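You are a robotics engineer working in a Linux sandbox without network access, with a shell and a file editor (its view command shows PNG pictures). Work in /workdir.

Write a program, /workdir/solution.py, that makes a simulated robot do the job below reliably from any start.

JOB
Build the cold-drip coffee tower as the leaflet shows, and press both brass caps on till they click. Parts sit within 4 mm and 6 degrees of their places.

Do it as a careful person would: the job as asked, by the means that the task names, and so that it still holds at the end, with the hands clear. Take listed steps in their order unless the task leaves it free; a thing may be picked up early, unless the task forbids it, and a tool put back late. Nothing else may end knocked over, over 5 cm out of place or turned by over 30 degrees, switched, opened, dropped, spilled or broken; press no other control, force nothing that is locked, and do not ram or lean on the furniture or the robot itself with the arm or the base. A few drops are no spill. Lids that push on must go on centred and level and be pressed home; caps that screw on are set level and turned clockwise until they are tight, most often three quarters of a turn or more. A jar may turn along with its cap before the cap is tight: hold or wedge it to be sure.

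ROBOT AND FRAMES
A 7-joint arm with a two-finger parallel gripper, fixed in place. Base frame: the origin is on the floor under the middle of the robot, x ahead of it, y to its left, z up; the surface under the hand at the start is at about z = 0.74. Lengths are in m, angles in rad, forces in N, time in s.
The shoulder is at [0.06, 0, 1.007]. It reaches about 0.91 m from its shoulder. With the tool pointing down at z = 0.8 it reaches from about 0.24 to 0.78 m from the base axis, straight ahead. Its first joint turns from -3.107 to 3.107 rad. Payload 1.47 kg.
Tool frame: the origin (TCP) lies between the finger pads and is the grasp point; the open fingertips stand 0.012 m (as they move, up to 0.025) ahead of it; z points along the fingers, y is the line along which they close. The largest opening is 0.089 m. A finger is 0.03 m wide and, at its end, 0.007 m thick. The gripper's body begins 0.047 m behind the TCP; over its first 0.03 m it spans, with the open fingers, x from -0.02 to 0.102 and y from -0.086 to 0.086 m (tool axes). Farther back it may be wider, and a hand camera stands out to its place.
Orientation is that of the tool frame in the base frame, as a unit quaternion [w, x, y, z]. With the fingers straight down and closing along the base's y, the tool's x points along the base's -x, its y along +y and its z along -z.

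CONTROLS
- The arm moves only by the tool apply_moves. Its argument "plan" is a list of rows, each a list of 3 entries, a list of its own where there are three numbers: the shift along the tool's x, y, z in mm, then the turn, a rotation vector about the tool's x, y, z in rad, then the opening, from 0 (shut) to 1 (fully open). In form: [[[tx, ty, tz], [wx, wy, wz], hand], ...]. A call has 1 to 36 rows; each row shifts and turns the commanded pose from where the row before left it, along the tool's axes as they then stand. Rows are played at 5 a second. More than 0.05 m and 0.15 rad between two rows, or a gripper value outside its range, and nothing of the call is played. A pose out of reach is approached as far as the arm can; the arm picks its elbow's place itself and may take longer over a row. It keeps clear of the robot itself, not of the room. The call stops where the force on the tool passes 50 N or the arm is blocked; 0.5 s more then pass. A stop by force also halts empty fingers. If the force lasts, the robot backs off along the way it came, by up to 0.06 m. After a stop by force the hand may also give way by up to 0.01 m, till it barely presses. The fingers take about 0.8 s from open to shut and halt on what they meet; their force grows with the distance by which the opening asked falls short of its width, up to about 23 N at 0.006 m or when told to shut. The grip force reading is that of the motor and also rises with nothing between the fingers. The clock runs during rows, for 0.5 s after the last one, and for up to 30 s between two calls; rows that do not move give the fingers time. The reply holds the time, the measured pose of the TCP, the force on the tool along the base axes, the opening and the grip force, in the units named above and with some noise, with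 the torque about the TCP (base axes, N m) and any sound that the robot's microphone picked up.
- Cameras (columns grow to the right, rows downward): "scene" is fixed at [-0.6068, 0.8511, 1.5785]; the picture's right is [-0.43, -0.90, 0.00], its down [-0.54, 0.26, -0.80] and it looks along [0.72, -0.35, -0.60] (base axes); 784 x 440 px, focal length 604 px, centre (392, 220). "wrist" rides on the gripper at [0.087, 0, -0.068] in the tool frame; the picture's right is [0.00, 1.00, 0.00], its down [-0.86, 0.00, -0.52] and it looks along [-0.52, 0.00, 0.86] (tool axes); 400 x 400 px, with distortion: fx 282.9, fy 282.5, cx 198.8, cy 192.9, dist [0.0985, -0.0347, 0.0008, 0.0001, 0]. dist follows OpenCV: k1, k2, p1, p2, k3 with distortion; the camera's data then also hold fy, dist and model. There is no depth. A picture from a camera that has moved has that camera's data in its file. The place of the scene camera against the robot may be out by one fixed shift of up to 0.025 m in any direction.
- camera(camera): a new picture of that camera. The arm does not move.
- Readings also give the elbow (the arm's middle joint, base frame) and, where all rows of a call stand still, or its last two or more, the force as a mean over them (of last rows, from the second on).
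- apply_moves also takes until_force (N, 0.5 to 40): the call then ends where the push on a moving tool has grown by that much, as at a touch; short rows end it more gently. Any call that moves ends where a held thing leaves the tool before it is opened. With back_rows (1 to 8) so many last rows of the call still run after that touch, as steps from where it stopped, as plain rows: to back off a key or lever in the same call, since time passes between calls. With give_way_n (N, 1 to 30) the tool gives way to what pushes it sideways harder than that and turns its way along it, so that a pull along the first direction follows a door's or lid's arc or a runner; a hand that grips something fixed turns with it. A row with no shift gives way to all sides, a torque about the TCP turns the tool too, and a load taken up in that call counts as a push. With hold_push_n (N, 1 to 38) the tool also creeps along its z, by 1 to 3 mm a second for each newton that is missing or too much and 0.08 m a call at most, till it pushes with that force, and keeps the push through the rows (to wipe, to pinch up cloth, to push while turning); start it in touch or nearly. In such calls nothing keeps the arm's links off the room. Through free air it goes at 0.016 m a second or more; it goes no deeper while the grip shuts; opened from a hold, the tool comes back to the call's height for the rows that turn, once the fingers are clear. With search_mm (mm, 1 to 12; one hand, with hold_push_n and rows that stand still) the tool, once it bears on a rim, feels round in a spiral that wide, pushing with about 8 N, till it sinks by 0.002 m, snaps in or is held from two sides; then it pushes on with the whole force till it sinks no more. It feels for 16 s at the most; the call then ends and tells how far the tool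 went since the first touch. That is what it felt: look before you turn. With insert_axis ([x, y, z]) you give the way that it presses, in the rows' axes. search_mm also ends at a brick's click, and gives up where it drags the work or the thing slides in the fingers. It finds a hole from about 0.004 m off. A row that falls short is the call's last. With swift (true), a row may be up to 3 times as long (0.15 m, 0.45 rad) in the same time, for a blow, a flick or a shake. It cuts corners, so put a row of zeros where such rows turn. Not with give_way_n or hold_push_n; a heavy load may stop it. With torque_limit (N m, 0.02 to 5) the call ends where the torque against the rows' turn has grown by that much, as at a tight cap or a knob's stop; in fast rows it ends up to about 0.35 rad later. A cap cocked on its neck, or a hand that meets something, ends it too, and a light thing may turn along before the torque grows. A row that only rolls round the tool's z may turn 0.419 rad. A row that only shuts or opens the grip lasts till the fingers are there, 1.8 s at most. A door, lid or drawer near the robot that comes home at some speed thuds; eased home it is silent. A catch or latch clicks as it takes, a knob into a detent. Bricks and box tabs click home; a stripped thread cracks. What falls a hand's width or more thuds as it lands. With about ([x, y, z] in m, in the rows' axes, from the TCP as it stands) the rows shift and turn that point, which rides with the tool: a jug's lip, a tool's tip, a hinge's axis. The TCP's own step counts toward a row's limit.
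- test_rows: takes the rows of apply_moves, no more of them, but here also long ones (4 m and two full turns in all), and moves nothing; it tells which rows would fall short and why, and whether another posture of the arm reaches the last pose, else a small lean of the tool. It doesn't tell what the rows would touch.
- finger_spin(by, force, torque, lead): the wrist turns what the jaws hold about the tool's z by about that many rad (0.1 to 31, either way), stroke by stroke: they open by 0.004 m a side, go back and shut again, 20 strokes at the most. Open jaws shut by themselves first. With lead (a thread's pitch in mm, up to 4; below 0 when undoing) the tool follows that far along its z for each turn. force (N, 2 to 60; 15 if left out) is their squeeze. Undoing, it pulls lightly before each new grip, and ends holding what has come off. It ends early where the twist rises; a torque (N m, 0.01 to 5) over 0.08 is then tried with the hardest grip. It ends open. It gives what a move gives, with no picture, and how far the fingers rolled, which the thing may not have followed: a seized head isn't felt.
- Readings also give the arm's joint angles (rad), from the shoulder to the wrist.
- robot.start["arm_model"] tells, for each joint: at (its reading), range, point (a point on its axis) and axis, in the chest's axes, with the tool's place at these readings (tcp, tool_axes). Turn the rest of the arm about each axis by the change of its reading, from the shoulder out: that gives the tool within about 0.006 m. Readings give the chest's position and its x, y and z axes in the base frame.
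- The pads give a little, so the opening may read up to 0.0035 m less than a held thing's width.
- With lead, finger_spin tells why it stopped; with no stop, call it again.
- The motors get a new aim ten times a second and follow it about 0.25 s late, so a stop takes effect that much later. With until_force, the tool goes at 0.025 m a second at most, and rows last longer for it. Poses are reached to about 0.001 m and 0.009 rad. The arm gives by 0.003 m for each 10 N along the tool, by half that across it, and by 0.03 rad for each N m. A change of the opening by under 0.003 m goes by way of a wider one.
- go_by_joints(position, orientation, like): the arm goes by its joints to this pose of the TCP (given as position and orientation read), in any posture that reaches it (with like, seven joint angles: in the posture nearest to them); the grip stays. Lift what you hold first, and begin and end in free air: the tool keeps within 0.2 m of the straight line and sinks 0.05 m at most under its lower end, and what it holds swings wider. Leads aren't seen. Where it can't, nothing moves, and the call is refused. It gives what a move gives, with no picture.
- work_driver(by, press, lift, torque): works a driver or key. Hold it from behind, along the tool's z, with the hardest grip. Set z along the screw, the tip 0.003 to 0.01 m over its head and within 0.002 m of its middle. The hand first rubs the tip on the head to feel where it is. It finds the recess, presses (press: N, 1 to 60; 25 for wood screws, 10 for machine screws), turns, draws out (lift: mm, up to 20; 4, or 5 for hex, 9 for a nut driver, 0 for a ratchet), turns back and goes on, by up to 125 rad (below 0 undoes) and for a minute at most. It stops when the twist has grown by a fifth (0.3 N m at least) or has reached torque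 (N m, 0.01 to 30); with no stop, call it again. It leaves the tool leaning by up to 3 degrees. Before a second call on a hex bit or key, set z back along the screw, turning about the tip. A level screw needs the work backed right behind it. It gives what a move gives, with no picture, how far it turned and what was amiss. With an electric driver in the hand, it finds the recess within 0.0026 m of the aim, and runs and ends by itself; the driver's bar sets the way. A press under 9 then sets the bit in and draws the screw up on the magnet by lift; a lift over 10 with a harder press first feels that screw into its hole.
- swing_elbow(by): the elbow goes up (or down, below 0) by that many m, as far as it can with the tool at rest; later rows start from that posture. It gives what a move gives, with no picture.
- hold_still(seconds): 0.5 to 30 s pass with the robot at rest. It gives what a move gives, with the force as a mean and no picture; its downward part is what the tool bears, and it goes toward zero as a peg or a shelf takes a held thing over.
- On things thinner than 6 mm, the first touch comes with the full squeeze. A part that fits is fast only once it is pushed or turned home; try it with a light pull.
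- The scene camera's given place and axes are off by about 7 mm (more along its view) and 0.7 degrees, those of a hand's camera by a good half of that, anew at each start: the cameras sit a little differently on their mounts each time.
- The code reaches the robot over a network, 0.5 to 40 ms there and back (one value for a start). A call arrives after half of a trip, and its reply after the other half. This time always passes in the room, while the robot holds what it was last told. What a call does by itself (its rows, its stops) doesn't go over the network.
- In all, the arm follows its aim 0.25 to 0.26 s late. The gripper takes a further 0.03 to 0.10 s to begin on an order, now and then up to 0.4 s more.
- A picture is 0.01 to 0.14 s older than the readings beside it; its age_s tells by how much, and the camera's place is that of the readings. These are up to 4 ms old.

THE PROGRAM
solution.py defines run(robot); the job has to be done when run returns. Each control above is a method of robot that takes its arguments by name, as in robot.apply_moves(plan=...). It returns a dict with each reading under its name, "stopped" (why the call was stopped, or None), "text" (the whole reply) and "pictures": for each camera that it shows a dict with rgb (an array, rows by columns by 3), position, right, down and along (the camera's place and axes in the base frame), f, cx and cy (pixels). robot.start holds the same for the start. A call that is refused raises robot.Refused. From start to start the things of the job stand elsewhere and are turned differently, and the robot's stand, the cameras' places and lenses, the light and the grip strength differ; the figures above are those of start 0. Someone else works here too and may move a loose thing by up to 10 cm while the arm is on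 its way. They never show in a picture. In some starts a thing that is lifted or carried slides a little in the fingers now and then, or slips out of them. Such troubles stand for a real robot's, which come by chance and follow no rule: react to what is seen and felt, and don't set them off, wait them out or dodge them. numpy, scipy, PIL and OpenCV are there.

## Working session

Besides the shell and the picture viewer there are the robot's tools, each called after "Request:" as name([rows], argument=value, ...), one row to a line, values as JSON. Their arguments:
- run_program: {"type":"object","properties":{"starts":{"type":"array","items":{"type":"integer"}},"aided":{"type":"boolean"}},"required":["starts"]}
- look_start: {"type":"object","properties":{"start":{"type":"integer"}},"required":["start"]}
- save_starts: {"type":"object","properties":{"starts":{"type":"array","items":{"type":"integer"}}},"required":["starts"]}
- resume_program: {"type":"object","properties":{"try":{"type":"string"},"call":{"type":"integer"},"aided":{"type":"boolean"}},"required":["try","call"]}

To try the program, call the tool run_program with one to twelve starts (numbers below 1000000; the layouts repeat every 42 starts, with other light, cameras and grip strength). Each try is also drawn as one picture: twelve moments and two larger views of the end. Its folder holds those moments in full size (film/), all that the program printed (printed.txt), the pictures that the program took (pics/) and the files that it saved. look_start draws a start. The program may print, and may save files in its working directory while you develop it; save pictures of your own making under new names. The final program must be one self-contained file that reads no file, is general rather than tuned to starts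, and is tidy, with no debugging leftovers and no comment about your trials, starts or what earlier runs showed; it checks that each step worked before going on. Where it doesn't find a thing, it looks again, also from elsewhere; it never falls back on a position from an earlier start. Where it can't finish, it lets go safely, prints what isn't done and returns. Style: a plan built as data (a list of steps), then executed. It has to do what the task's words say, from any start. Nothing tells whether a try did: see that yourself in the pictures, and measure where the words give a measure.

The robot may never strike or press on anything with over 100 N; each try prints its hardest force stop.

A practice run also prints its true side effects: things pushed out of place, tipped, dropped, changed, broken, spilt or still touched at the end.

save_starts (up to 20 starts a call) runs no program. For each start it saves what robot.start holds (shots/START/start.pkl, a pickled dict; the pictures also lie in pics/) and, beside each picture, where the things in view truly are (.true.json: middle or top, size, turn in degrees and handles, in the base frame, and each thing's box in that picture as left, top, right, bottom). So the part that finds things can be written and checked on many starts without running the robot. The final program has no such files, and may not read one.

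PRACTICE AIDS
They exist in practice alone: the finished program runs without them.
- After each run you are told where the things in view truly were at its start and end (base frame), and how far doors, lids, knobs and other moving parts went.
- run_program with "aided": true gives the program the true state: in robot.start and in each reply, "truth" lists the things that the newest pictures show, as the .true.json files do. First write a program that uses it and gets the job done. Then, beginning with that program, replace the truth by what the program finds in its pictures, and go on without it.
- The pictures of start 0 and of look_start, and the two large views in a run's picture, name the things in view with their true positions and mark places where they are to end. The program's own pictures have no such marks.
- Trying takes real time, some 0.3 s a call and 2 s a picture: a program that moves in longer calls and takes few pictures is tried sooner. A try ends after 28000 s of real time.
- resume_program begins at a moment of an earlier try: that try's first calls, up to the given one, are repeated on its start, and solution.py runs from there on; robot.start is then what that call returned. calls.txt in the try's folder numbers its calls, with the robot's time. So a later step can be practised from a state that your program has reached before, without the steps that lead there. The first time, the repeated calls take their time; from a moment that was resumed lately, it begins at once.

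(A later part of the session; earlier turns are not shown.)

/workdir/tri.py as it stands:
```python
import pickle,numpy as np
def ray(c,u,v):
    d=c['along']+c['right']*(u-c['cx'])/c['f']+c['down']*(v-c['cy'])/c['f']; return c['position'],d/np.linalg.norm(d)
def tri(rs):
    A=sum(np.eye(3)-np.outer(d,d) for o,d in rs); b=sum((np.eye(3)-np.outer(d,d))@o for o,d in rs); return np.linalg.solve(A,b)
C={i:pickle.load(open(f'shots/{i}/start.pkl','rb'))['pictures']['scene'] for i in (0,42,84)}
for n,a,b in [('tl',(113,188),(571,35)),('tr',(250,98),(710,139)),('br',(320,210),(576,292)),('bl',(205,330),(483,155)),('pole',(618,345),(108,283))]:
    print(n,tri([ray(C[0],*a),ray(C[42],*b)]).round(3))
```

```bash
cd /workdir; mkdir -p dev; cat > dev/lib0.py <<'E'
import numpy as np, pickle, cv2
from scipy.spatial.transform import Rotation as Rot
def q2R(q): return Rot.from_quat([q[1],q[2],q[3],q[0]]).as_matrix()
def R2q(R):
    x,y,z,w=Rot.from_matrix(R).as_quat(); return [float(w),float(x),float(y),float(z)]
def down(yaw,pitch=0.):
    # hand looks along heading yaw; pitch leans the fingers forward
    return Rot.from_euler('z',yaw).as_matrix()@Rot.from_euler('y',-pitch).as_matrix()@np.diag([-1.,1,-1])
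CAM=np.array([.087,0,-.068]); ALONG=np.array([-.5184,0,.8551])
class Arm:
    def __init__(s,robot):
        s.r=robot; s.last=robot.start; s.p=np.array(s.last['position']); s.R=q2R(s.last['orientation']); s.g=min(1,s.last['opening']/.089)
        s.shots=[]
    def rows(s,p,R,g,step=.04,ang=.12):
        p=np.array(p,float)
        rv=Rot.from_matrix(s.R.T@R).as_rotvec()
        n=max(1,int(np.ceil(max(np.linalg.norm(p-s.p)/step,np.linalg.norm(rv)/ang))))
        out=[];Rc=s.R
        for i in range(n):
            out.append([(Rc.T@(p-s.p)/n*1000).tolist(),(rv/n).tolist(),g]); Rc=Rc@Rot.from_rotvec(rv/n).as_matrix()
        return out
    def go(s,p,R=None,g=None,step=.04,ang=.12,**kw):
        R=s.R if R is None else R; g=s.g if g is None else g
        rows=s.rows(p,R,g,step,ang)
        for i in range(0,len(rows),36):
            s.last=s.r.apply_moves(plan=rows[i:i+36],**kw)
            if s.last['stopped']: break
        s.g=g
        pm=np.array(s.last['position']);Rm=q2R(s.last['orientation'])
        print('go',np.round(p,4),'err',np.round((pm-p)*1000,1),np.round(Rot.from_matrix(R.T@Rm).as_rotvec(),4),s.last['stopped'],s.last['joint angles'],s.last['contact_force'],s.last['opening'],list(s.last['pictures']))
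        if s.last['stopped']: s.p,s.R=pm,Rm; print(s.last['text'])
        else: s.p,s.R=np.array(p,float),R
        return s.last
    def view(s,target,dist,yaw,pitch):
        R=down(yaw,pitch); c=np.array(target)-R@ALONG*dist
        return c-R@CAM,R
    def snap(s,tag='',cam='wrist'):
        r=s.r.camera(camera=cam); r['tag']=tag; s.shots.append(r); return r
    def save(s): pickle.dump(s.shots,open('shots.pkl','wb'))
E
cat dev/lib0.py - > solution.py <<'E'
def run(robot):
    a=Arm(robot)
    tl,tr,br,bl=map(np.array,([0.37,0.909,1.005],[0.633,0.605,1.005],[0.526,0.508,0.744],[0.255,0.82,0.744]))
    yaw=np.arctan2(.654,.756)
    for v,us in ((.25,(.85,.62,.38,.15)),(.52,(.15,.38,.62,.85)),(.82,(.85,.62,.38,.15))):
        for u in us:
            t=(tl*(1-u)+tr*u)*(1-v)+(bl*(1-u)+br*u)*v
            a.go(*a.view(t,.185,yaw,np.radians(18)))
            r=a.snap()
    print(r['text']); print(r.keys())
    a.go(a.p+[-.05,-.05,.15])
    a.save()
E
```

```text
(no output)
```

Request:
run_program(starts=[0], aided=true)

```text
start 0: the program ran to its end; ended at 23 s after 25 calls; force stops 0; side effects: none; picture: runs/005_start0/film.png
truly, at the start (base frame, m): tower base middle [0.281, 0.453, 0.764], turned -40.0 degrees; coffee beaker middle [0.083, 0.475, 0.781], turned -44.0 degrees; dark post middle [0.515, 0.3, 0.809], turned -34.0 degrees; pale post middle [0.571, 0.383, 0.8], turned -34.0 degrees; dark post middle [0.543, 0.342, 0.809], turned -34.0 degrees; pale post middle [0.599, 0.424, 0.8], turned -34.0 degrees; dark shelf middle [0.153, 0.625, 0.759], turned -49.0 degrees; pale shelf middle [0.217, 0.7, 0.759], turned -34.0 degrees; grounds cup middle [0.135, 0.404, 0.769], turned -21.0 degrees; mesh filter middle [0.224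, 0.35, 0.756], turned -35.0 degrees; drip ring middle [0.28, 0.273, 0.75], turned -130.0 degrees; brass dripper middle [0.431, 0.366, 0.76], turned 9.0 degrees; water flask middle [0.463, 0.458, 0.779], turned -58.0 degrees; flask lid middle [0.004, 0.536, 0.755], turned 5.0 degrees; brass cap middle [0.326, 0.234, 0.75], turned -54.0 degrees; brass cap middle [0.465, 0.253, 0.75], turned -96.0 degrees
truly, at the end (base frame, m): tower base middle [0.281, 0.453, 0.764], turned -40.0 degrees; coffee beaker middle [0.083, 0.475, 0.781], turned -44.0 degrees; dark post middle [0.515, 0.3, 0.809], turned -34.0 degrees; pale post middle [0.571, 0.383, 0.8], turned -34.0 degrees; dark post middle [0.543, 0.342, 0.809], turned -34.0 degrees; pale post middle [0.599, 0.424, 0.8], turned -34.0 degrees; dark shelf middle [0.153, 0.625, 0.759], turned -49.0 degrees; pale shelf middle [0.217, 0.7, 0.759], turned -34.0 degrees; grounds cup middle [0.135, 0.404, 0.769], turned -21.0 degrees; mesh filter middle [0.224, 0.35, 0.756], turned -35.0 degrees; drip ring middle [0.28, 0.273, 0.75], turned -130.0 degrees; brass dripper middle [0.431, 0.366, 0.76], turned 9.0 degrees; water flask middle [0.463, 0.458, 0.779], turned -58.0 degrees; flask lid middle [0.004, 0.536, 0.755], turned 5.0 degrees; brass cap middle [0.326, 0.234, 0.75], turned -54.0 degrees; brass cap middle [0.465, 0.253, 0.75], turned -96.0 degrees
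go [0.539  0.6029 1.0228] err [ -4.3 -20.7   1.9] [0.006  0.0105 0.0272] None [0.869, 1.009, 0.155, 0.442, -0.206, 1.4, -2.889] [0.1, -0.1, -0.2] 0.0887 []
go [0.4781 0.6733 1.0228] err [ 49.  -85.1   1.5] [0.0057 0.0106 0.0253] None [0.909, 1.007, 0.049, 0.443, -0.113, 1.396, -2.896] [-0.3, 0.0, -0.2] 0.0887 []
go [0.4145 0.7467 1.0228] err [ 1.041e+02 -1.509e+02 -1.000e-01] [0.0067 0.0087 0.027 ] None [0.93, 1.044, 0.042, 0.38, -0.112, 1.422, -2.882] [-0.9, 0.5, 0.8] 0.0887 []
go [0.3535 0.8171 1.0228] err [ 157.1 -215.4   -0.9] [0.006  0.0105 0.0272] None [0.944, 1.021, 0.031, 0.424, -0.108, 1.403, -2.868] [-0.4, 0.7, -1.0] 0.0887 []
go [0.3228 0.7927 0.9523] err [ 1.566e+02 -2.148e+02 -2.000e-01] [0.0064 0.0088 0.0252] None [0.969, 0.66, -0.005, 1.248, -0.098, 0.942, -2.817] [0.0, -0.4, -0.1] 0.0887 []
go [0.3842 0.7218 0.9523] err [ 155.6 -216.8   -0.8] [0.0079 0.0112 0.0269] None [0.812, 0.579, 0.014, 1.381, -0.061, 0.881, -2.974] [-0.4, 0.1, -0.5] 0.0887 []
go [0.4484 0.6479 0.9523] err [ 150.8 -216.    -0.4] [0.0035 0.0097 0.0231] None [0.478, 0.569, 0.262, 1.419, -0.175, 0.869, -3.06] [-0.3, 0.4, -0.5] 0.0887 []
go [0.5098 0.577  0.9523] err [ 149.5 -217.9   -1.1] [0.0076 0.0113 0.025 ] None [0.063, 0.693, 0.674, 1.349, -0.459, 0.946, -3.058] [-0.6, 0.6, -0.1] 0.0887 []
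go [0.4773 0.5483 0.874 ] err [ 149.1 -218.7   -0.4] [0.006  0.0105 0.0272] None [-0.038, 0.632, 0.661, 1.686, -0.497, 0.681, -3.011] [0.1, -0.3, 0.7] 0.0887 []
go [0.4153 0.6197 0.874 ] err [ 151.1 -218.7   -0.6] [0.0079 0.0112 0.0269] None [0.11, 0.597, 0.653, 1.731, -0.543, 0.67, -2.817] [1.1, 0.9, -0.1] 0.0887 []
go [0.3506 0.6942 0.874 ] err [ 1.533e+02 -2.160e+02  2.000e-01] [0.006  0.0105 0.0272] None [0.302, 0.611, 0.634, 1.691, -0.602, 0.707, -2.618] [-0.3, 0.8, 0.5] 0.0887 []
go [0.2887 0.7657 0.874 ] err [ 1.556e+02 -2.144e+02 -2.000e-01] [0.006  0.0105 0.0272] None [0.503, 0.677, 0.609, 1.576, -0.654, 0.778, -2.452] [-0.2, 0.8, -0.2] 0.0887 []
taken
dict_keys(['stopped', 'text', 'taken', 'truth', 'pictures', 'tag'])
go [0.2387 0.7157 1.024 ] err [ 154.7 -212.7    0.7] [0.0076 0.0113 0.025 ] None [0.316, 0.288, 0.799, 1.696, -0.38, 0.984, -2.59] [0.2, -0.1, -0.2] 0.0887 []
```

```bash
cd /workdir; ls runs/005_start0 runs/005_start0/*/ | head -80; head -c 2500 runs/005_start0/calls.txt; cat > grid.py <<'E'
import sys,cv2,numpy as np
out,cols,scale=sys.argv[1],int(sys.argv[2]),float(sys.argv[3])
ims=[]
for f in sys.argv[4:]:
    im=cv2.resize(cv2.imread(f),None,fx=scale,fy=scale,interpolation=cv2.INTER_CUBIC if scale>1 else cv2.INTER_AREA)
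    cv2.putText(im,f.split('/')[-1][:-4],(5,15),0,.5,(0,0,255),1); ims.append(im)
H=max(i.shape[0] for i in ims);W=max(i.shape[1] for i in ims)
ims=[np.pad(i,((0,H-i.shape[0]),(0,W-i.shape[1]),(0,0))) for i in ims]
while len(ims)%cols: ims.append(ims[0]*0)
cv2.imwrite(out,np.vstack([np.hstack(ims[k:k+cols]) for k in range(0,len(ims),cols)]))
E
python3 grid.py v/a.png 2 2 $(ls runs/005_start0/pics/*wrist.png | sed -n '1p;4p;5p;12p')
```

```text
runs/005_start0:
calls.txt
film
film.png
pics
printed.txt
shots.pkl
solution.py

runs/005_start0/film/:
00_0s.png
01_0s.png
02_5s.png
03_5s.png
04_11s.png
05_11s.png
06_16s.png
07_16s.png
08_23s.png
09_23s.png
10_23s.png
11_23s.png

runs/005_start0/pics/:
000_scene.json
000_scene.png
000_wrist.json
000_wrist.png
003_wrist.json
003_wrist.png
005_wrist.json
005_wrist.png
007_wrist.json
007_wrist.png
009_wrist.json
009_wrist.png
011_wrist.json
011_wrist.png
014_wrist.json
014_wrist.png
016_wrist.json
016_wrist.png
018_wrist.json
018_wrist.png
020_wrist.json
020_wrist.png
023_wrist.json
023_wrist.png
025_wrist.json
025_wrist.png
027_wrist.json
027_wrist.png
1 5.1 s apply_moves
2 5.2 s camera
3 6.1 s apply_moves
4 6.1 s camera
5 7.8 s apply_moves
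6 7.8 s camera
7 8.6 s apply_moves
8 8.6 s camera
9 9.8 s apply_moves
10 9.9 s camera
11 11.2 s apply_moves
12 11.2 s camera
13 12.3 s apply_moves
14 12.3 s camera
15 14.2 s apply_moves
16 14.3 s camera
17 16.1 s apply_moves
18 16.2 s camera
19 18.1 s apply_moves
20 18.1 s camera
21 19.4 s apply_moves
22 19.4 s camera
23 20.7 s apply_moves
24 20.7 s camera
25 23.0 s apply_moves
```

View /workdir/v/a.png

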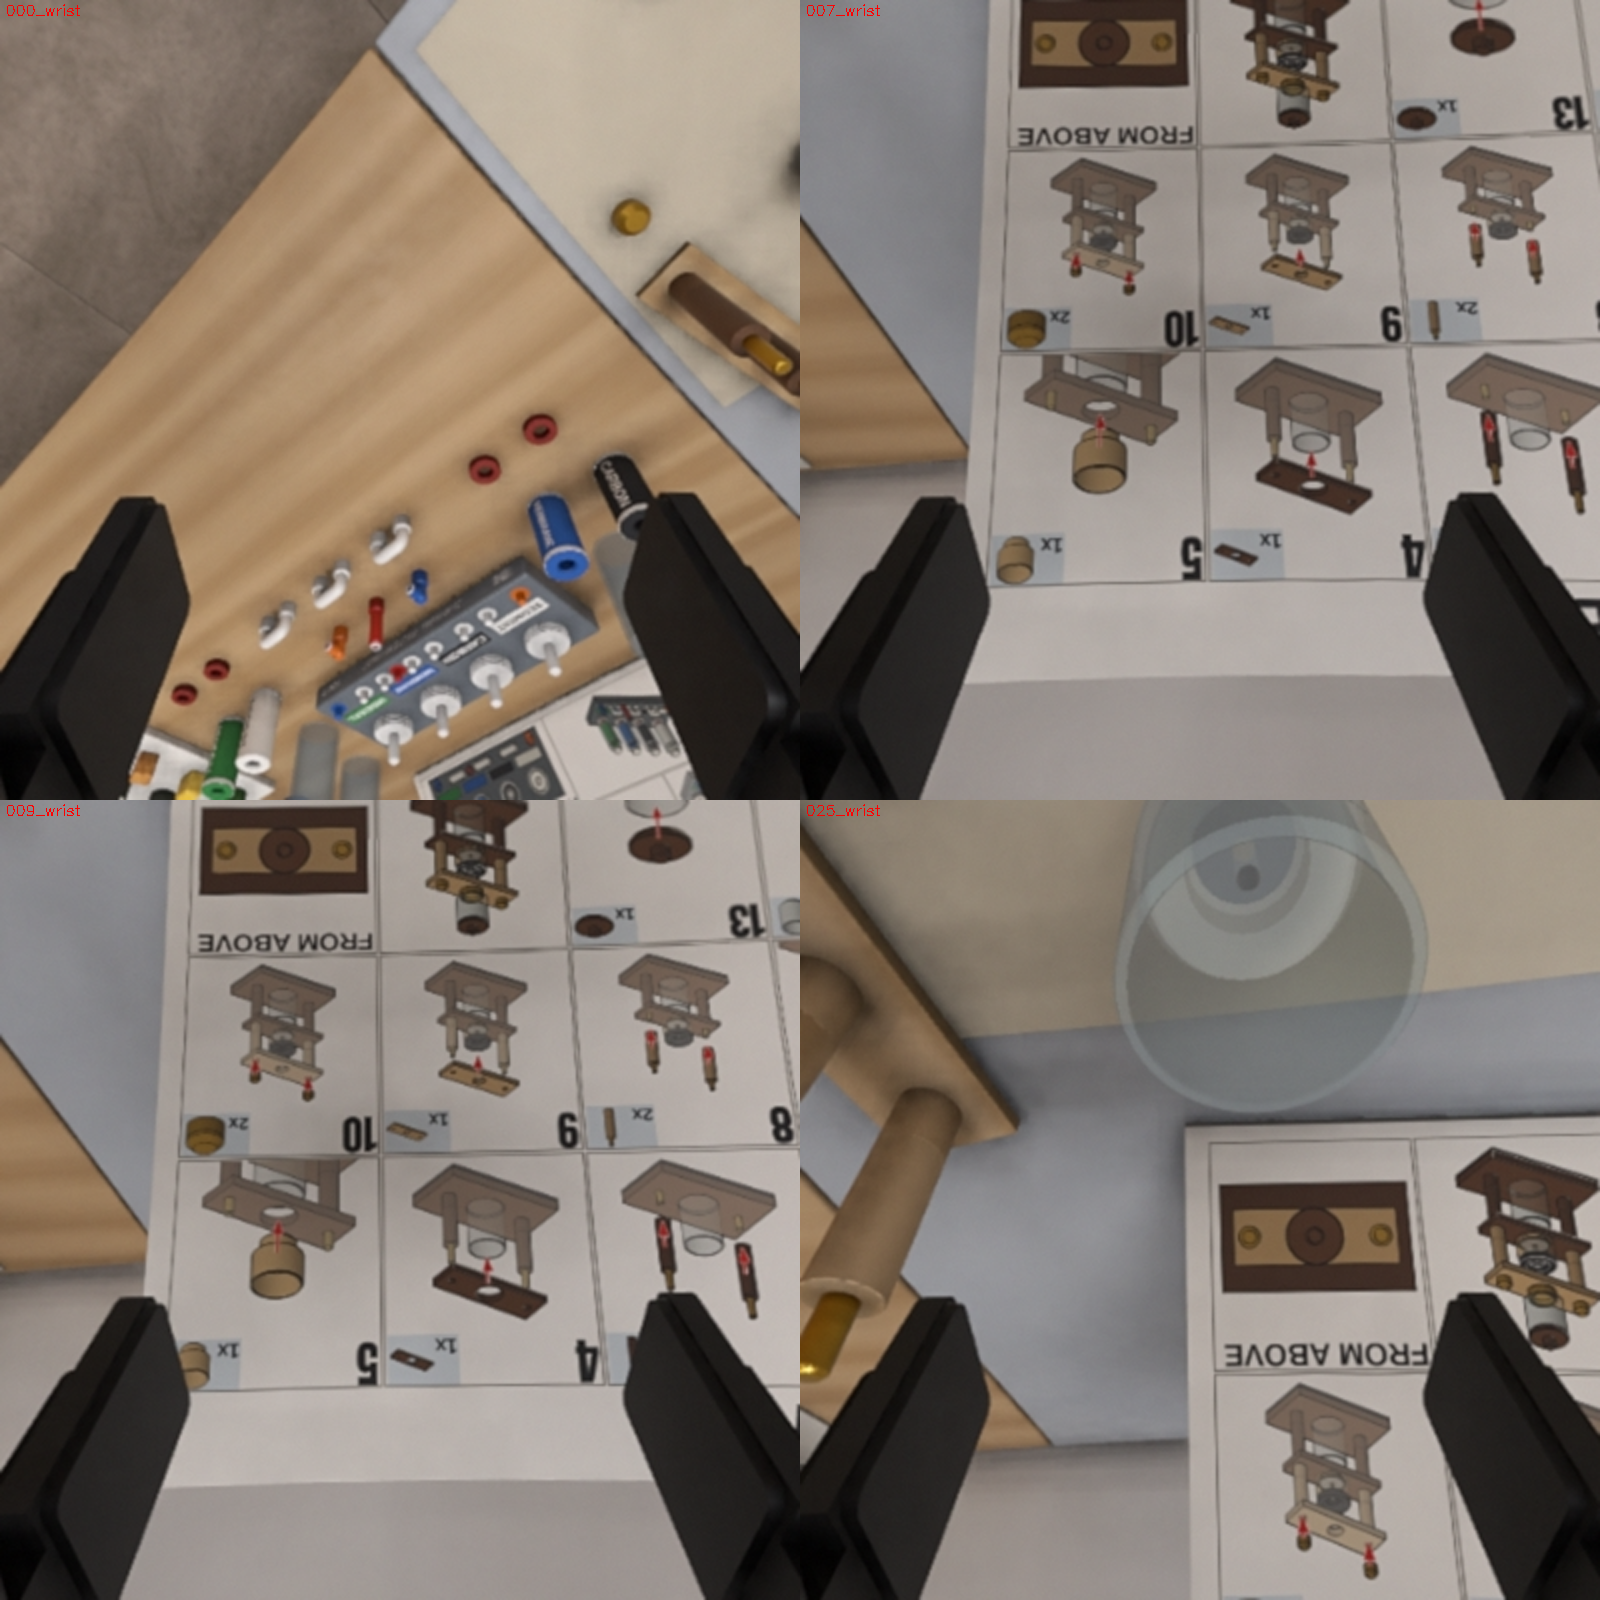

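```bash
cd /workdir; cat > dev/lib0.py <<'E'
import numpy as np, pickle, cv2, time
from scipy.spatial.transform import Rotation as Rot
np.set_printoptions(suppress=True,linewidth=200,precision=4)
def q2R(q): return Rot.from_quat([q[1],q[2],q[3],q[0]]).as_matrix()
def R2q(R):
    x,y,z,w=Rot.from_matrix(R).as_quat(); return [float(w),float(x),float(y),float(z)]
def rot(v): return cv2.Rodrigues(np.asarray(v,float))[0]
def rotvec(R): return Rot.from_matrix(R).as_rotvec()
def wrap(a): return (a+np.pi)%(2*np.pi)-np.pi
def hand(yaw,lean=0.):
    # camera side (tool x) points along yaw; lean swings the fingers toward that side
    return rot([0,0,yaw])@rot([0,-lean,0])@np.diag([1.,-1,-1])
CAM=np.array([.087,0,-.068]); ALONG=np.array([-.5184,0,.8551]); SH=np.array([.06,0,1.007])
def bearing(p): return np.arctan2(p[1],p[0]-.06)
class Kin:
    def __init__(s,st):
        m=st['arm_model']; c=np.array(st['chest position'])
        s.at=np.array(m['at']); s.lo,s.hi=np.array(m['range']).T
        s.pt=np.array(m['point'])+c; s.ax=np.array(m['axis']); s.ax/=np.linalg.norm(s.ax,axis=1)[:,None]
        s.tcp=np.array(m['tcp'])+c; s.R=Rot.from_matrix(np.array(m['tool_axes']).T).as_matrix()
    def fk(s,q):
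        R=np.eye(3);t=np.zeros(3);A=[];P=[]
        for i in range(7):
            A.append(R@s.ax[i]);P.append(R@s.pt[i]+t)
            Ri=rot(s.ax[i]*(q[i]-s.at[i])); t=t+R@(s.pt[i]-Ri@s.pt[i]); R=R@Ri
        return R@s.tcp+t,R@s.R,np.array(A),np.array(P)
    def ik(s,p,R):
        b=bearing(p); yaw=np.arctan2(R[0,1],-R[1,1])
        q0=np.array([b,.3,0,1.5,0,1.2,wrap(b-yaw)]); q=q0.copy()
        for it in range(60):
            pp,RR,A,P=s.fk(q); e=np.r_[p-pp,.3*rotvec(R@RR.T),-.1*q[2]]
            if np.linalg.norm(e)<1e-4: return q
            J=np.vstack([np.cross(A,pp-P).T,.3*A.T,[0,0,.1,0,0,0,0]])
            d=np.linalg.solve(J.T@J+1e-5*np.eye(7),J.T@e); q=q+d*min(1,.4/np.abs(d).max())
            q=np.clip(q,s.lo+.03,s.hi-.03); q[3]=max(q[3],.6)
        return None
class Arm:
    def __init__(s,robot):
        s.r=robot; s.take(robot.start); s.g=min(1,s.last['opening']/.089); s.shots=[]; s.truth={}
        s.kin=Kin(robot.start) if 'arm_model' in robot.start else None
    def take(s,r): s.last=r; s.p=np.array(r['position']); s.R=q2R(r['orientation']); return r
    def rows(s,poses,g):
        out=[];p,R=s.p,s.R
        for p2,R2 in poses:
            out.append([(R.T@(p2-p)*1000).tolist(),rotvec(R.T@R2).tolist(),g]); p,R=p2,R2
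        return out
    def play(s,poses,g=None,tag='',**kw):
        g=s.g if g is None else g; s.g=g
        for i in range(0,len(poses),36):
            s.take(s.r.apply_moves(plan=s.rows(poses[i:i+36],g),**kw))
            if s.last['stopped']: break
        p,R=poses[-1]; s.say(tag,p,R); return s.last
    def say(s,tag,p=None,R=None):
        L=s.last
        p=s.p if p is None else p; R=s.R if R is None else R
        print(f"{L['time']:.1f}",tag,s.p,'err',np.round((s.p-p)*1000,1),np.round(rotvec(R.T@s.R),3),'F',L['contact_force'],'T',L['wrist_torque'],'w',L['opening'],L['gripper_force'],'|',L['stopped'],'|',[l for l in L['text'].split('\n') if l.split(':')[0] not in L])
    def line(s,p,R=None,g=None,step=.04,ang=.12,still=0,**kw):
        R=s.R if R is None else R; p=np.array(p,float); rv=rotvec(s.R.T@R)
        n=max(1,int(np.ceil(max(np.linalg.norm(p-s.p)/step,np.linalg.norm(rv)/ang))))
        return s.play([(s.p+(p-s.p)*t,s.R@rot(rv*t)) for t in np.arange(1,n+1)/n]+[(p,R)]*still,g,**kw)
    def fly(s,p,R,g=None,**kw):
        p=np.array(p,float)
        def par(p,R):
            b=bearing(p); yaw=np.arctan2(R[0,1],-R[1,1])
            return np.r_[b,np.hypot(p[0]-.06,p[1]),p[2],wrap(yaw-b),rotvec(hand(yaw).T@R)]
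        a,b=par(s.p,s.R),par(p,R)
        j7=s.last['joint angles'][6]; a[3]=-j7+wrap(a[3]+j7)
        d=b-a; n=int(np.ceil(max(np.linalg.norm([d[0]*max(a[1],b[1]),d[1],d[2]])/.045,(abs(d[0]+d[3])+np.linalg.norm(d[4:]))/.14,1)))
        poses=[]
        for t in np.arange(1,n+1)/n:
            x=a+d*t; poses.append((np.array([.06+x[1]*np.cos(x[0]),x[1]*np.sin(x[0]),x[2]]),hand(x[0]+x[3])@rot(x[4:])))
        return s.play(poses,g,**kw)
    def jump(s,p,R):
        q=s.kin.ik(p,R)
        s.take(s.r.go_by_joints(position=list(map(float,p)),orientation=R2q(R),like=q.tolist())); s.say('jump',p,R); print(q,s.last['joint angles'])
    def view(s,target,dist,yaw,lean):
        R=hand(yaw,lean); c=np.array(target)-R@ALONG*dist
        return c-R@CAM,R
    def snap(s,tag='',cam='wrist'):
        r=s.r.camera(camera=cam); r['tag']=tag; r['last']={k:v for k,v in s.last.items() if k!='pictures'}; s.shots.append(r); return r
    def save(s): pickle.dump(s.shots,open('shots.pkl','wb'))
E
cat >> tri.py <<'E'
C={i:pickle.load(open(f'shots/{i}/start.pkl','rb'))['pictures']['scene'] for i in (38,)}
for n,a,z in [('tl',(610,24),1.005),('br',(638,372),.744),('bl',(496,235),.744)]:
    o,d=ray(C[38],*a); print(n,o+d*(z-o[2])/d[2])
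import json
for t in json.load(open('shots/38/pics/000_scene.true.json'))['things']: print(t['name'],t['centre'])
E
python3 tri.py; python3 -c "
exec(open('dev/lib0.py').read())
st=pickle.load(open('shots/38/start.pkl','rb')); k=Kin(st)
print(k.fk(np.zeros(7)))
for z in (.76,.85,.95,1.05,1.1,1.15,1.2):
  for lean in (0,.15,.3,.45,.55):
    ok=[r for r in np.arange(.1,.95,.01) if k.ik(np.array([.06+r,0,z]),hand(0,lean)) is not None]
    print(z,lean,round(min(ok),2),round(max(ok),2),end=' | ')
  print()
"
```

```text
tl [0.37  0.909 1.008]
tr [0.633 0.605 1.003]
br [0.526 0.508 0.744]
bl [0.247 0.831 0.746]
pole [-0.121  0.169  0.753]
tl [0.79025493 0.1903943  1.005     ]
br [ 0.74148653 -0.22566289  0.744     ]
bl [0.61343876 0.03018937 0.744     ]
tower base [0.479, 0.051, 0.764]
coffee beaker [0.395, 0.224, 0.781]
dark post [0.431, -0.203, 0.809]
pale post [0.531, -0.195, 0.8]
dark post [0.481, -0.199, 0.809]
pale post [0.581, -0.191, 0.8]
dark shelf [0.446, 0.318, 0.757]
pale shelf [0.611, 0.17, 0.755]
grounds cup [0.345, 0.14, 0.769]
mesh filter [0.36, 0.072, 0.756]
drip ring [0.325, -0.025, 0.75]
brass dripper [0.338, -0.2, 0.76]
water flask [0.424, -0.111, 0.779]
flask lid [0.306, 0.328, 0.755]
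brass cap [0.307, 0.053, 0.75]
brass cap [0.324, -0.119, 0.75]
(array([-0.0413,  0.0001,  1.8893]), array([[-1.    ,  0.0001, -0.0001],
       [-0.0001, -1.    ,  0.    ],
       [-0.0001,  0.    ,  1.    ]]), array([[ 0.    ,  0.    ,  1.    ],
       [ 0.    ,  1.    ,  0.    ],
       [-0.    , -0.    ,  1.    ],
       [ 0.    ,  1.    , -0.    ],
       [-0.0002, -0.    ,  1.    ],
       [-0.    ,  1.    , -0.    ],
       [-0.0001,  0.    ,  1.    ]]), array([[ 0.0598,  0.0001,  1.007 ],
       [ 0.0598,  0.0001,  1.007 ],
       [ 0.0598,  0.0001,  1.3   ],
       [ 0.1123,  0.0001,  1.3   ],
       [ 0.0348,  0.0001,  1.6425],
       [ 0.0348,  0.0001,  1.6425],
       [-0.0412,  0.0001,  1.7395]]))
0.76 0 0.22 0.72 | 0.76 0.15 0.26 0.75 | 0.76 0.3 0.29 0.79 | 0.76 0.45 0.31 0.81 | 0.76 0.55 0.32 0.83 | 
0.85 0 0.19 0.71 | 0.85 0.15 0.24 0.75 | 0.85 0.3 0.28 0.78 | 0.85 0.45 0.32 0.82 | 0.85 0.55 0.34 0.83 | 
0.95 0 0.1 0.69 | 0.95 0.15 0.1 0.73 | 0.95 0.3 0.13 0.77 | 0.95 0.45 0.23 0.8 | 0.95 0.55 0.28 0.82 | 
1.05 0 0.1 0.65 | 1.05 0.15 0.1 0.69 | 1.05 0.3 0.1 0.73 | 1.05 0.45 0.1 0.77 | 1.05 0.55 0.11 0.8 | 
1.1 0 0.1 0.62 | 1.1 0.15 0.1 0.66 | 1.1 0.3 0.1 0.71 | 1.1 0.45 0.1 0.75 | 1.1 0.55 0.1 0.78 | 
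1.15 0 0.1 0.59 | 1.15 0.15 0.1 0.63 | 1.15 0.3 0.1 0.68 | 1.15 0.45 0.1 0.72 | 1.15 0.55 0.1 0.75 | 
1.2 0 0.1 0.54 | 1.2 0.15 0.1 0.59 | 1.2 0.3 0.1 0.64 | 1.2 0.45 0.1 0.69 | 1.2 0.55 0.1 0.72 | 
```

```bash
cd /workdir; cat dev/lib0.py - > solution.py <<'E'
def run(robot):
    a=Arm(robot); t0=time.time()
    T=robot.start['truth']; print(T)
    T=T['things'] if isinstance(T,dict) else T
    for k in range(3): a.play([(a.p,a.R)],tag='zero')
    done=set()
    for t in T:
        if t['name'] in done: continue
        done.add(t['name'])
        c=np.array(t['centre']); b=bearing(c)
        yaw=b if c[0]<.5 else b+1.6
        if 'post' in t['name']: yaw=1.6
        for lean,d in ((.545,.2),(-.45,.2)):
            if c[0]<.4 and lean>0: lean=.3
            tg=c.copy()
            p,R=a.view(tg,d,yaw,lean)
            zmin=.9 if (c[1]<-.1 and lean>0) else .89 if c[1]<-.1 else .85
            while p[2]<zmin: d+=.005; p,R=a.view(tg,d,yaw,lean)
            a.fly([*a.p[:2],max(a.p[2],.95)],a.R); a.fly([*p[:2],.95],R); a.line(p,R,still=1)
            a.snap(t['name'])
    a.fly([.45,.1,1.],hand(np.radians(179),-.3))
    tl,tr,br,bl=map(np.array,([0.80,0.2,1.005],[0.885,-.2,1.005],[0.741,-.226,0.744],[0.655,0.175,0.744]))
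    for v,u in ((.35,.2),(.6,.2),(.85,.2),(.85,.6)):
        t=(tl*(1-u)+tr*u)*(1-v)+(bl*(1-u)+br*u)*v
        a.fly(*a.view(t,.19,np.radians(172),-.3),); a.snap('leaflet')
    a.line(a.p+[-.05,0,.15]); print(a.last['text']); print(a.last)
    a.save(); print(time.time()-t0)
E
```

```text
(no output)
```

Request:
run_program(starts=[38], aided=true)

```text
start 38: the program ran to its end; ended at 145 s after 117 calls; force stops 0; side effects: none; picture: runs/006_start38/film.png
truly, at the start (base frame, m): tower base middle [0.479, 0.051, 0.764], turned -87.0 degrees; coffee beaker middle [0.395, 0.224, 0.781], turned 36.0 degrees; dark post middle [0.431, -0.203, 0.809], turned -85.0 degrees; pale post middle [0.531, -0.195, 0.8], turned -85.0 degrees; dark post middle [0.481, -0.199, 0.809], turned -85.0 degrees; pale post middle [0.581, -0.191, 0.8], turned -85.0 degrees; dark shelf middle [0.446, 0.318, 0.757], turned -10.0 degrees; pale shelf middle [0.611, 0.17, 0.755], turned 93.0 degrees; grounds cup middle [0.345, 0.14, 0.769], turned -90.0 degrees; mesh filter middle [0.36, 0.072, 0.756], turned 178.0 degrees; drip ring middle [0.325, -0.025, 0.75], turned 126.0 degrees; brass dripper middle [0.338, -0.2, 0.76], turned 142.0 degrees; water flask middle [0.424, -0.111, 0.779], turned 62.0 degrees; flask lid middle [0.306, 0.328, 0.755], turned 38.0 degrees; brass cap middle [0.307, 0.053, 0.75], turned -70.0 degrees; brass cap middle [0.324, -0.119, 0.75], turned 154.0 degrees
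truly, at the end (base frame, m): tower base middle [0.479, 0.051, 0.764], turned -87.0 degrees; coffee beaker middle [0.395, 0.224, 0.781], turned 36.0 degrees; dark post middle [0.431, -0.203, 0.809], turned -85.0 degrees; pale post middle [0.531, -0.195, 0.8], turned -85.0 degrees; dark post middle [0.481, -0.199, 0.809], turned -85.0 degrees; pale post middle [0.581, -0.191, 0.8], turned -85.0 degrees; dark shelf middle [0.446, 0.318, 0.757], turned -10.0 degrees; pale shelf middle [0.611, 0.17, 0.755], turned 93.0 degrees; grounds cup middle [0.345, 0.14, 0.769], turned -90.0 degrees; mesh filter middle [0.36, 0.072, 0.756], turned 178.0 degrees; drip ring middle [0.325, -0.025, 0.75], turned 126.0 degrees; brass dripper middle [0.338, -0.2, 0.76], turned 142.0 degrees; water flask middle [0.424, -0.111, 0.779], turned 62.0 degrees; brass cap middle [0.324, -0.119, 0.75], turned 154.0 degrees; coffee tower leaflet middle [0.81, 0.021, 0.873], turned -77.0 degrees; peg board middle [0.506, -0.197, 0.752], turned -85.0 degrees
1.1688], "joints allow a turn about the tool's z of": [5.934, -0.698], 'chest position': [-0.0002, 0.0001, 1.007], 'chest axes': [[1.0, 0.0, 0.0], [0.0, 1.0, 0.0], [0.0, 0.0, 1.0]], 'truth': [{'name': 'tower base', 'centre': [0.479, 0.051, 0.764], 'size': [0.19, 0.11, 0.046], 'yaw': -87.0, 'tilt': 0, 'foot_top_z': [0.741, 0.787]}, {'name': 'coffee beaker', 'centre': [0.395, 0.224, 0.781], 'size': [0.056, 0.056, 0.078], 'yaw': 36.0, 'tilt': 0, 'foot_top_z': [0.741, 0.82]}, {'name': 'dark post', 'centre': [0.431, -0.203, 0.809], 'size': [0.022, 0.022, 0.12], 'yaw': -85.0, 'tilt': 0, 'foot_top_z': [0.749, 0.869]}, {'name': 'pale post', 'centre': [0.531, -0.195, 0.8], 'size': [0.022, 0.022, 0.102], 'yaw': -85.0, 'tilt': 0, 'foot_top_z': [0.749, 0.851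]}, {'name': 'dark post', 'centre': [0.481, -0.199, 0.809], 'size': [0.022, 0.022, 0.12], 'yaw': -85.0, 'tilt': 0, 'foot_top_z': [0.749, 0.869]}, {'name': 'pale post', 'centre': [0.581, -0.191, 0.8], 'size': [0.022, 0.022, 0.102], 'yaw': -85.0, 'tilt': 0, 'foot_top_z': [0.749, 0.851]}, {'name': 'dark shelf', 'centre': [0.446, 0.318, 0.757], 'size': [0.164, 0.056, 0.012], 'yaw': -10.0, 'tilt': 7, 'foot_top_z': [0.741, 0.773]}, {'name': 'pale shelf', 'centre': [0.611, 0.17, 0.755], 'size': [0.164, 0.056, 0.012], 'yaw': 93.0, 'tilt': 5, 'foot_top_z': [0.741, 0.768]}, {'name': 'grounds cup', 'centre': [0.345, 0.14, 0.769], 'size': [0.056, 0.056, 0.054], 'yaw': -90.0, 'tilt': 0, 'foot_top_z': [0.742, 0.796]}, {'name': 'mesh filter', 'centre': [0.36, 0.072, 0.756], 'size': [0.047, 0.047, 0.03], 'yaw': 178.0, 'tilt': 0, 'foot_top_z': [0.741, 0.771]}, {'name': 'drip ring', 'centre': [0.325, -0.025, 0.75], 'size': [0.056, 0.056, 0.016], 'yaw': 126.0, 'tilt': 0, 'foot_top_z': [0.742, 0.758]}, {'name': 'brass dripper', 'centre': [0.338, -0.2, 0.76], 'size': [0.042, 0.042, 0.036], 'yaw': 142.0, 'tilt': 0, 'foot_top_z': [0.741, 0.778]}, {'name': 'water flask', 'centre': [0.424, -0.111, 0.779], 'size': [0.058, 0.058, 0.074], 'yaw': 62.0, 'tilt': 0, 'foot_top_z': [0.741, 0.816]}, {'name': 'flask lid', 'centre': [0.306, 0.328, 0.755], 'size': [0.058, 0.058, 0.028], 'yaw': 38.0, 'tilt': 0, 'foot_top_z': [0.741, 0.769]}, {'name': 'brass cap', 'centre': [0.307, 0.053, 0.75], 'size': [0.022, 0.022, 0.017], 'yaw': -70.0, 'tilt': 0, 'foot_top_z': [0.742, 0.759]}, {'name': 'brass cap', 'centre': [0.324, -0.119, 0.75], 'size': [0.022, 0.022, 0.017], 'yaw': 154.0, 'tilt': 0, 'foot_top_z': [0.742, 0.759]}], 'pictures': {}}
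143.613835811615
```

```bash
cd /workdir; cut -c1-250 runs/006_start38/printed.txt | sed -n '2,30p;85,120p'; python3 -c "
import pickle,cv2,numpy as np
S=pickle.load(open('runs/006_start38/shots.pkl','rb'))
print(len(S),[s['tag'] for s in S])
def im(s): return cv2.resize(s['pictures']['wrist']['rgb'][::-1,::-1,::-1],None,fx=2,fy=2,interpolation=cv2.INTER_CUBIC)
for n,k in enumerate(list(range(0,24,4))+[22,26]):
    I=[im(s) for s in S[k:k+4]]
    cv2.imwrite(f'v/p{n}.png',np.vstack([np.hstack(I[:2]),np.hstack(I[2:])]))
"
```

```text
0.7 zero [0.3678 0.2079 1.0778] err [ 0.1 -0.2  0. ] [0. 0. 0.] F [-0.2, 0.2, -0.1] T [-0.01, -0.01, -0.01] w 0.0888 0.0 | None | []
1.4 zero [0.3678 0.2079 1.0778] err [0. 0. 0.] [0. 0. 0.] F [0.3, -0.1, -0.1] T [0.01, 0.01, -0.02] w 0.0888 0.1 | None | []
2.2 zero [0.3678 0.2079 1.0778] err [0. 0. 0.] [0. 0. 0.] F [0.1, -0.7, 0.4] T [-0.02, 0.0, 0.03] w 0.0888 0.0 | None | []
2.9  [0.3678 0.2079 1.0778] err [0. 0. 0.] [ 0.  0. -0.] F [-0.1, 0.5, -1.0] T [0.01, 0.01, 0.0] w 0.0888 0.0 | None | []
8.6  [0.4405 0.0456 0.9509] err [ 0.4 -0.7  0.9] [ 0.003 -0.001  0.002] F [0.9, -0.8, -0.1] T [0.0, 0.01, 0.03] w 0.0888 0.1 | None | []
9.9  [0.4399 0.0462 0.8616] err [-0.2 -0.1  0.9] [ 0.002  0.001 -0.001] F [0.1, 0.0, -0.4] T [-0.02, 0.0, -0.03] w 0.0888 0.0 | None | []
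11.0  [0.442  0.0475 0.9481] err [ 2.1  1.3 -1.9] [-0.004 -0.    -0.001] F [-0.3, -0.1, 0.4] T [0.0, 0.04, 0.03] w 0.0888 0.0 | None | []
13.2  [0.5409 0.0578 0.9518] err [-1.7 -0.9  1.8] [-0.001  0.001  0.   ] F [-0.6, -0.4, 0.5] T [0.01, 0.02, 0.01] w 0.0888 0.0 | None | []
14.5  [0.5404 0.0587 0.8504] err [-2.2 -0.  -1.8] [-0.001 -0.003  0.   ] F [-0.1, 0.5, 1.1] T [-0.03, 0.04, -0.02] w 0.0888 0.0 | None | []
15.6  [0.5409 0.0578 0.9495] err [ 0.5 -0.9 -0.5] [ 0.002  0.004 -0.   ] F [0.3, -0.1, 0.3] T [0.02, 0.0, 0.0] w 0.0888 0.1 | None | []
17.9  [0.3845 0.2174 0.9512] err [1.6 1.5 1.2] [-0.005  0.003  0.004] F [-0.4, -0.4, 0.2] T [-0.01, 0.01, -0.02] w 0.0888 0.0 | None | []
19.1  [0.3825 0.2161 0.8852] err [-0.4  0.2  0.9] [ 0.006 -0.005 -0.005] F [0.8, 0.2, 0.8] T [-0.02, 0.02, -0.01] w 0.0888 0.1 | None | []
20.0  [0.383  0.2156 0.9494] err [ 0.5 -0.5 -0.6] [-0.001  0.002  0.002] F [0.2, -0.2, 0.1] T [0.01, 0.01, -0.03] w 0.0888 0.0 | None | []
21.7  [0.4439 0.2572 0.9493] err [-0.8 -0.1 -0.7] [ 0.002 -0.002 -0.   ] F [-0.2, -0.3, -0.4] T [-0.01, 0.01, 0.02] w 0.0888 0.0 | None | []
23.0  [0.4434 0.2561 0.8672] err [-1.3 -1.2  0.7] [-0.004 -0.002 -0.001] F [0.3, -0.4, -0.2] T [0.01, 0.04, 0.0] w 0.0888 0.1 | None | []
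24.0  [0.4451 0.2557 0.9508] err [ 1.7 -0.4  0.8] [-0.     0.002  0.001] F [1.0, 0.5, -0.3] T [0.0, 0.04, 0.03] w 0.0888 0.1 | None | []
27.6  [ 0.4321 -0.2391  0.9492] err [-0.   3.  -0.8] [-0.002  0.002  0.001] F [-0.6, -0.4, -0.6] T [0.01, 0.0, 0.0] w 0.0888 0.1 | None | []
28.7  [ 0.4328 -0.2431  0.905 ] err [ 0.7 -1.  -0.7] [ 0.004 -0.003  0.003] F [0.0, -0.2, 0.1] T [0.0, -0.02, 0.0] w 0.0888 0.1 | None | []
29.5  [ 0.4336 -0.2426  0.951 ] err [0.8 0.5 1. ] [-0.001 -0.001 -0.   ] F [0.0, 0.4, -0.1] T [-0.04, 0.0, -0.04] w 0.0888 0.0 | None | []
31.6  [ 0.427  -0.1449  0.9496] err [-2.3 -1.7 -0.4] [-0.006  0.002  0.006] F [0.8, -0.1, -0.9] T [0.02, 0.03, 0.0] w 0.0888 0.1 | None | []
32.7  [ 0.4291 -0.1424  0.8945] err [-0.2  0.8 -0. ] [ 0.002  0.002 -0.008] F [0.7, -0.1, 0.3] T [0.01, 0.02, -0.01] w 0.0888 0.0 | None | []
33.6  [ 0.4294 -0.1424  0.9501] err [0.3 0.  0.1] [-0.003  0.003  0.001] F [0.8, 0.5, -0.1] T [0.02, 0.0, 0.02] w 0.0888 0.0 | None | []
35.9  [ 0.5323 -0.2344  0.9497] err [ 0.2 -0.3 -0.3] [ 0.002 -0.002  0.   ] F [0.1, -0.3, -0.6] T [0.08, 0.03, 0.03] w 0.0888 0.0 | None | []
37.0  [ 0.5312 -0.2351  0.8999] err [-0.9 -1.  -1.8] [ 0.002 -0.002  0.   ] F [-0.7, 0.0, -0.2] T [-0.01, 0.0, -0.01] w 0.0888 0.0 | None | []
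37.9  [ 0.5305 -0.2342  0.9513] err [-0.7  0.9  1.3] [-0.002 -0.002  0.001] F [0.3, 1.5, -0.5] T [0.02, 0.04, -0.05] w 0.0888 0.1 | None | []
40.2  [ 0.5297 -0.1274  0.9495] err [ 0.7 -0.6 -0.5] [0.006 0.004 0.003] F [0.4, 0.3, -0.6] T [-0.01, 0.02, -0.02] w 0.0888 0.1 | None | []
41.3  [ 0.5287 -0.1266  0.8909] err [-0.3  0.2 -0.1] [-0.002 -0.006 -0.002] F [1.0, 0.1, 0.4] T [0.0, 0.0, -0.03] w 0.0888 0.0 | None | []
42.3  [ 0.5294 -0.1266  0.9509] err [0.7 0.  0.9] [-0.     0.002 -0.001] F [-0.1, 0.5, 0.2] T [0.04, -0.01, -0.01] w 0.0888 0.1 | None | []
45.6  [0.416  0.2939 0.9497] err [ 0.2  0.8 -0.3] [-0.004  0.005  0.001] F [-1.0, 0.0, 0.5] T [-0.06, -0.08, -0.05] w 0.0888 0.0 | None | []
141.0  [0.6925 0.1111 0.9346] err [ 0.9  0.8 -0.7] [-0.005  0.     0.001] F [-0.8, -0.1, -0.5] T [-0.02, -0.04, -0.03] w 0.0888 0.1 | None | []
141.9  [0.6561 0.1039 0.8687] err [ 0.7 -0.1 -1.3] [-0.001 -0.004  0.002] F [-0.1, -0.1, 0.0] T [0.03, 0.0, -0.01] w 0.0888 0.1 | None | []
143.3  [ 0.6877 -0.0562  0.868 ] err [-2.   0.1 -2. ] [-0.003  0.001 -0.002] F [0.6, 0.3, -0.2] T [-0.02, 0.0, 0.0] w 0.0888 0.0 | None | []
144.8  [ 0.6388 -0.0558  1.018 ] err [1.1 0.4 0. ] [ 0.002 -0.     0.002] F [0.3, -0.4, -0.3] T [-0.04, 0.03, -0.03] w 0.0888 0.1 | None | []
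time: 144.8
position: [0.6388, -0.0558, 1.018]
orientation: [0.149, 0.069, 0.986, -0.01]
contact_force: [0.3, -0.4, -0.3]
wrist_torque: [-0.04, 0.03, -0.03]
opening: 0.0888
gripper_force: 0.1
joint angles: [1.894, -1.031, -1.365, 1.742, -1.201, 1.428, -2.421]
elbow: [0.1862, -0.2147, 1.1688]
joints allow a turn about the tool's z of: [5.934, -0.698]
chest position: [-0.0002, 0.0001, 1.007]
chest axes: [[1.0, 0.0, 0.0], [0.0, 1.0, 0.0], [0.0, 0.0, 1.0]]
{'stopped': None, 'text': "time: 144.8\nposition: [0.6388, -0.0558, 1.018]\norientation: [0.149, 0.069, 0.986, -0.01]\ncontact_force: [0.3, -0.4, -0.3]\nwrist_torque: [-0.04, 0.03, -0.03]\nopening: 0.0888\ngripper_force: 0.1\njoint angles: [1.894, -1
143.613835811615
30 ['tower base', 'tower base', 'coffee beaker', 'coffee beaker', 'dark post', 'dark post', 'pale post', 'pale post', 'dark shelf', 'dark shelf', 'pale shelf', 'pale shelf', 'grounds cup', 'grounds cup', 'mesh filter', 'mesh filter', 'drip ring', 'drip ring', 'brass dripper', 'brass dripper', 'water flask', 'water flask', 'flask lid', 'flask lid', 'brass cap', 'brass cap', 'leaflet', 'leaflet', 'leaflet', 'leaflet']
```

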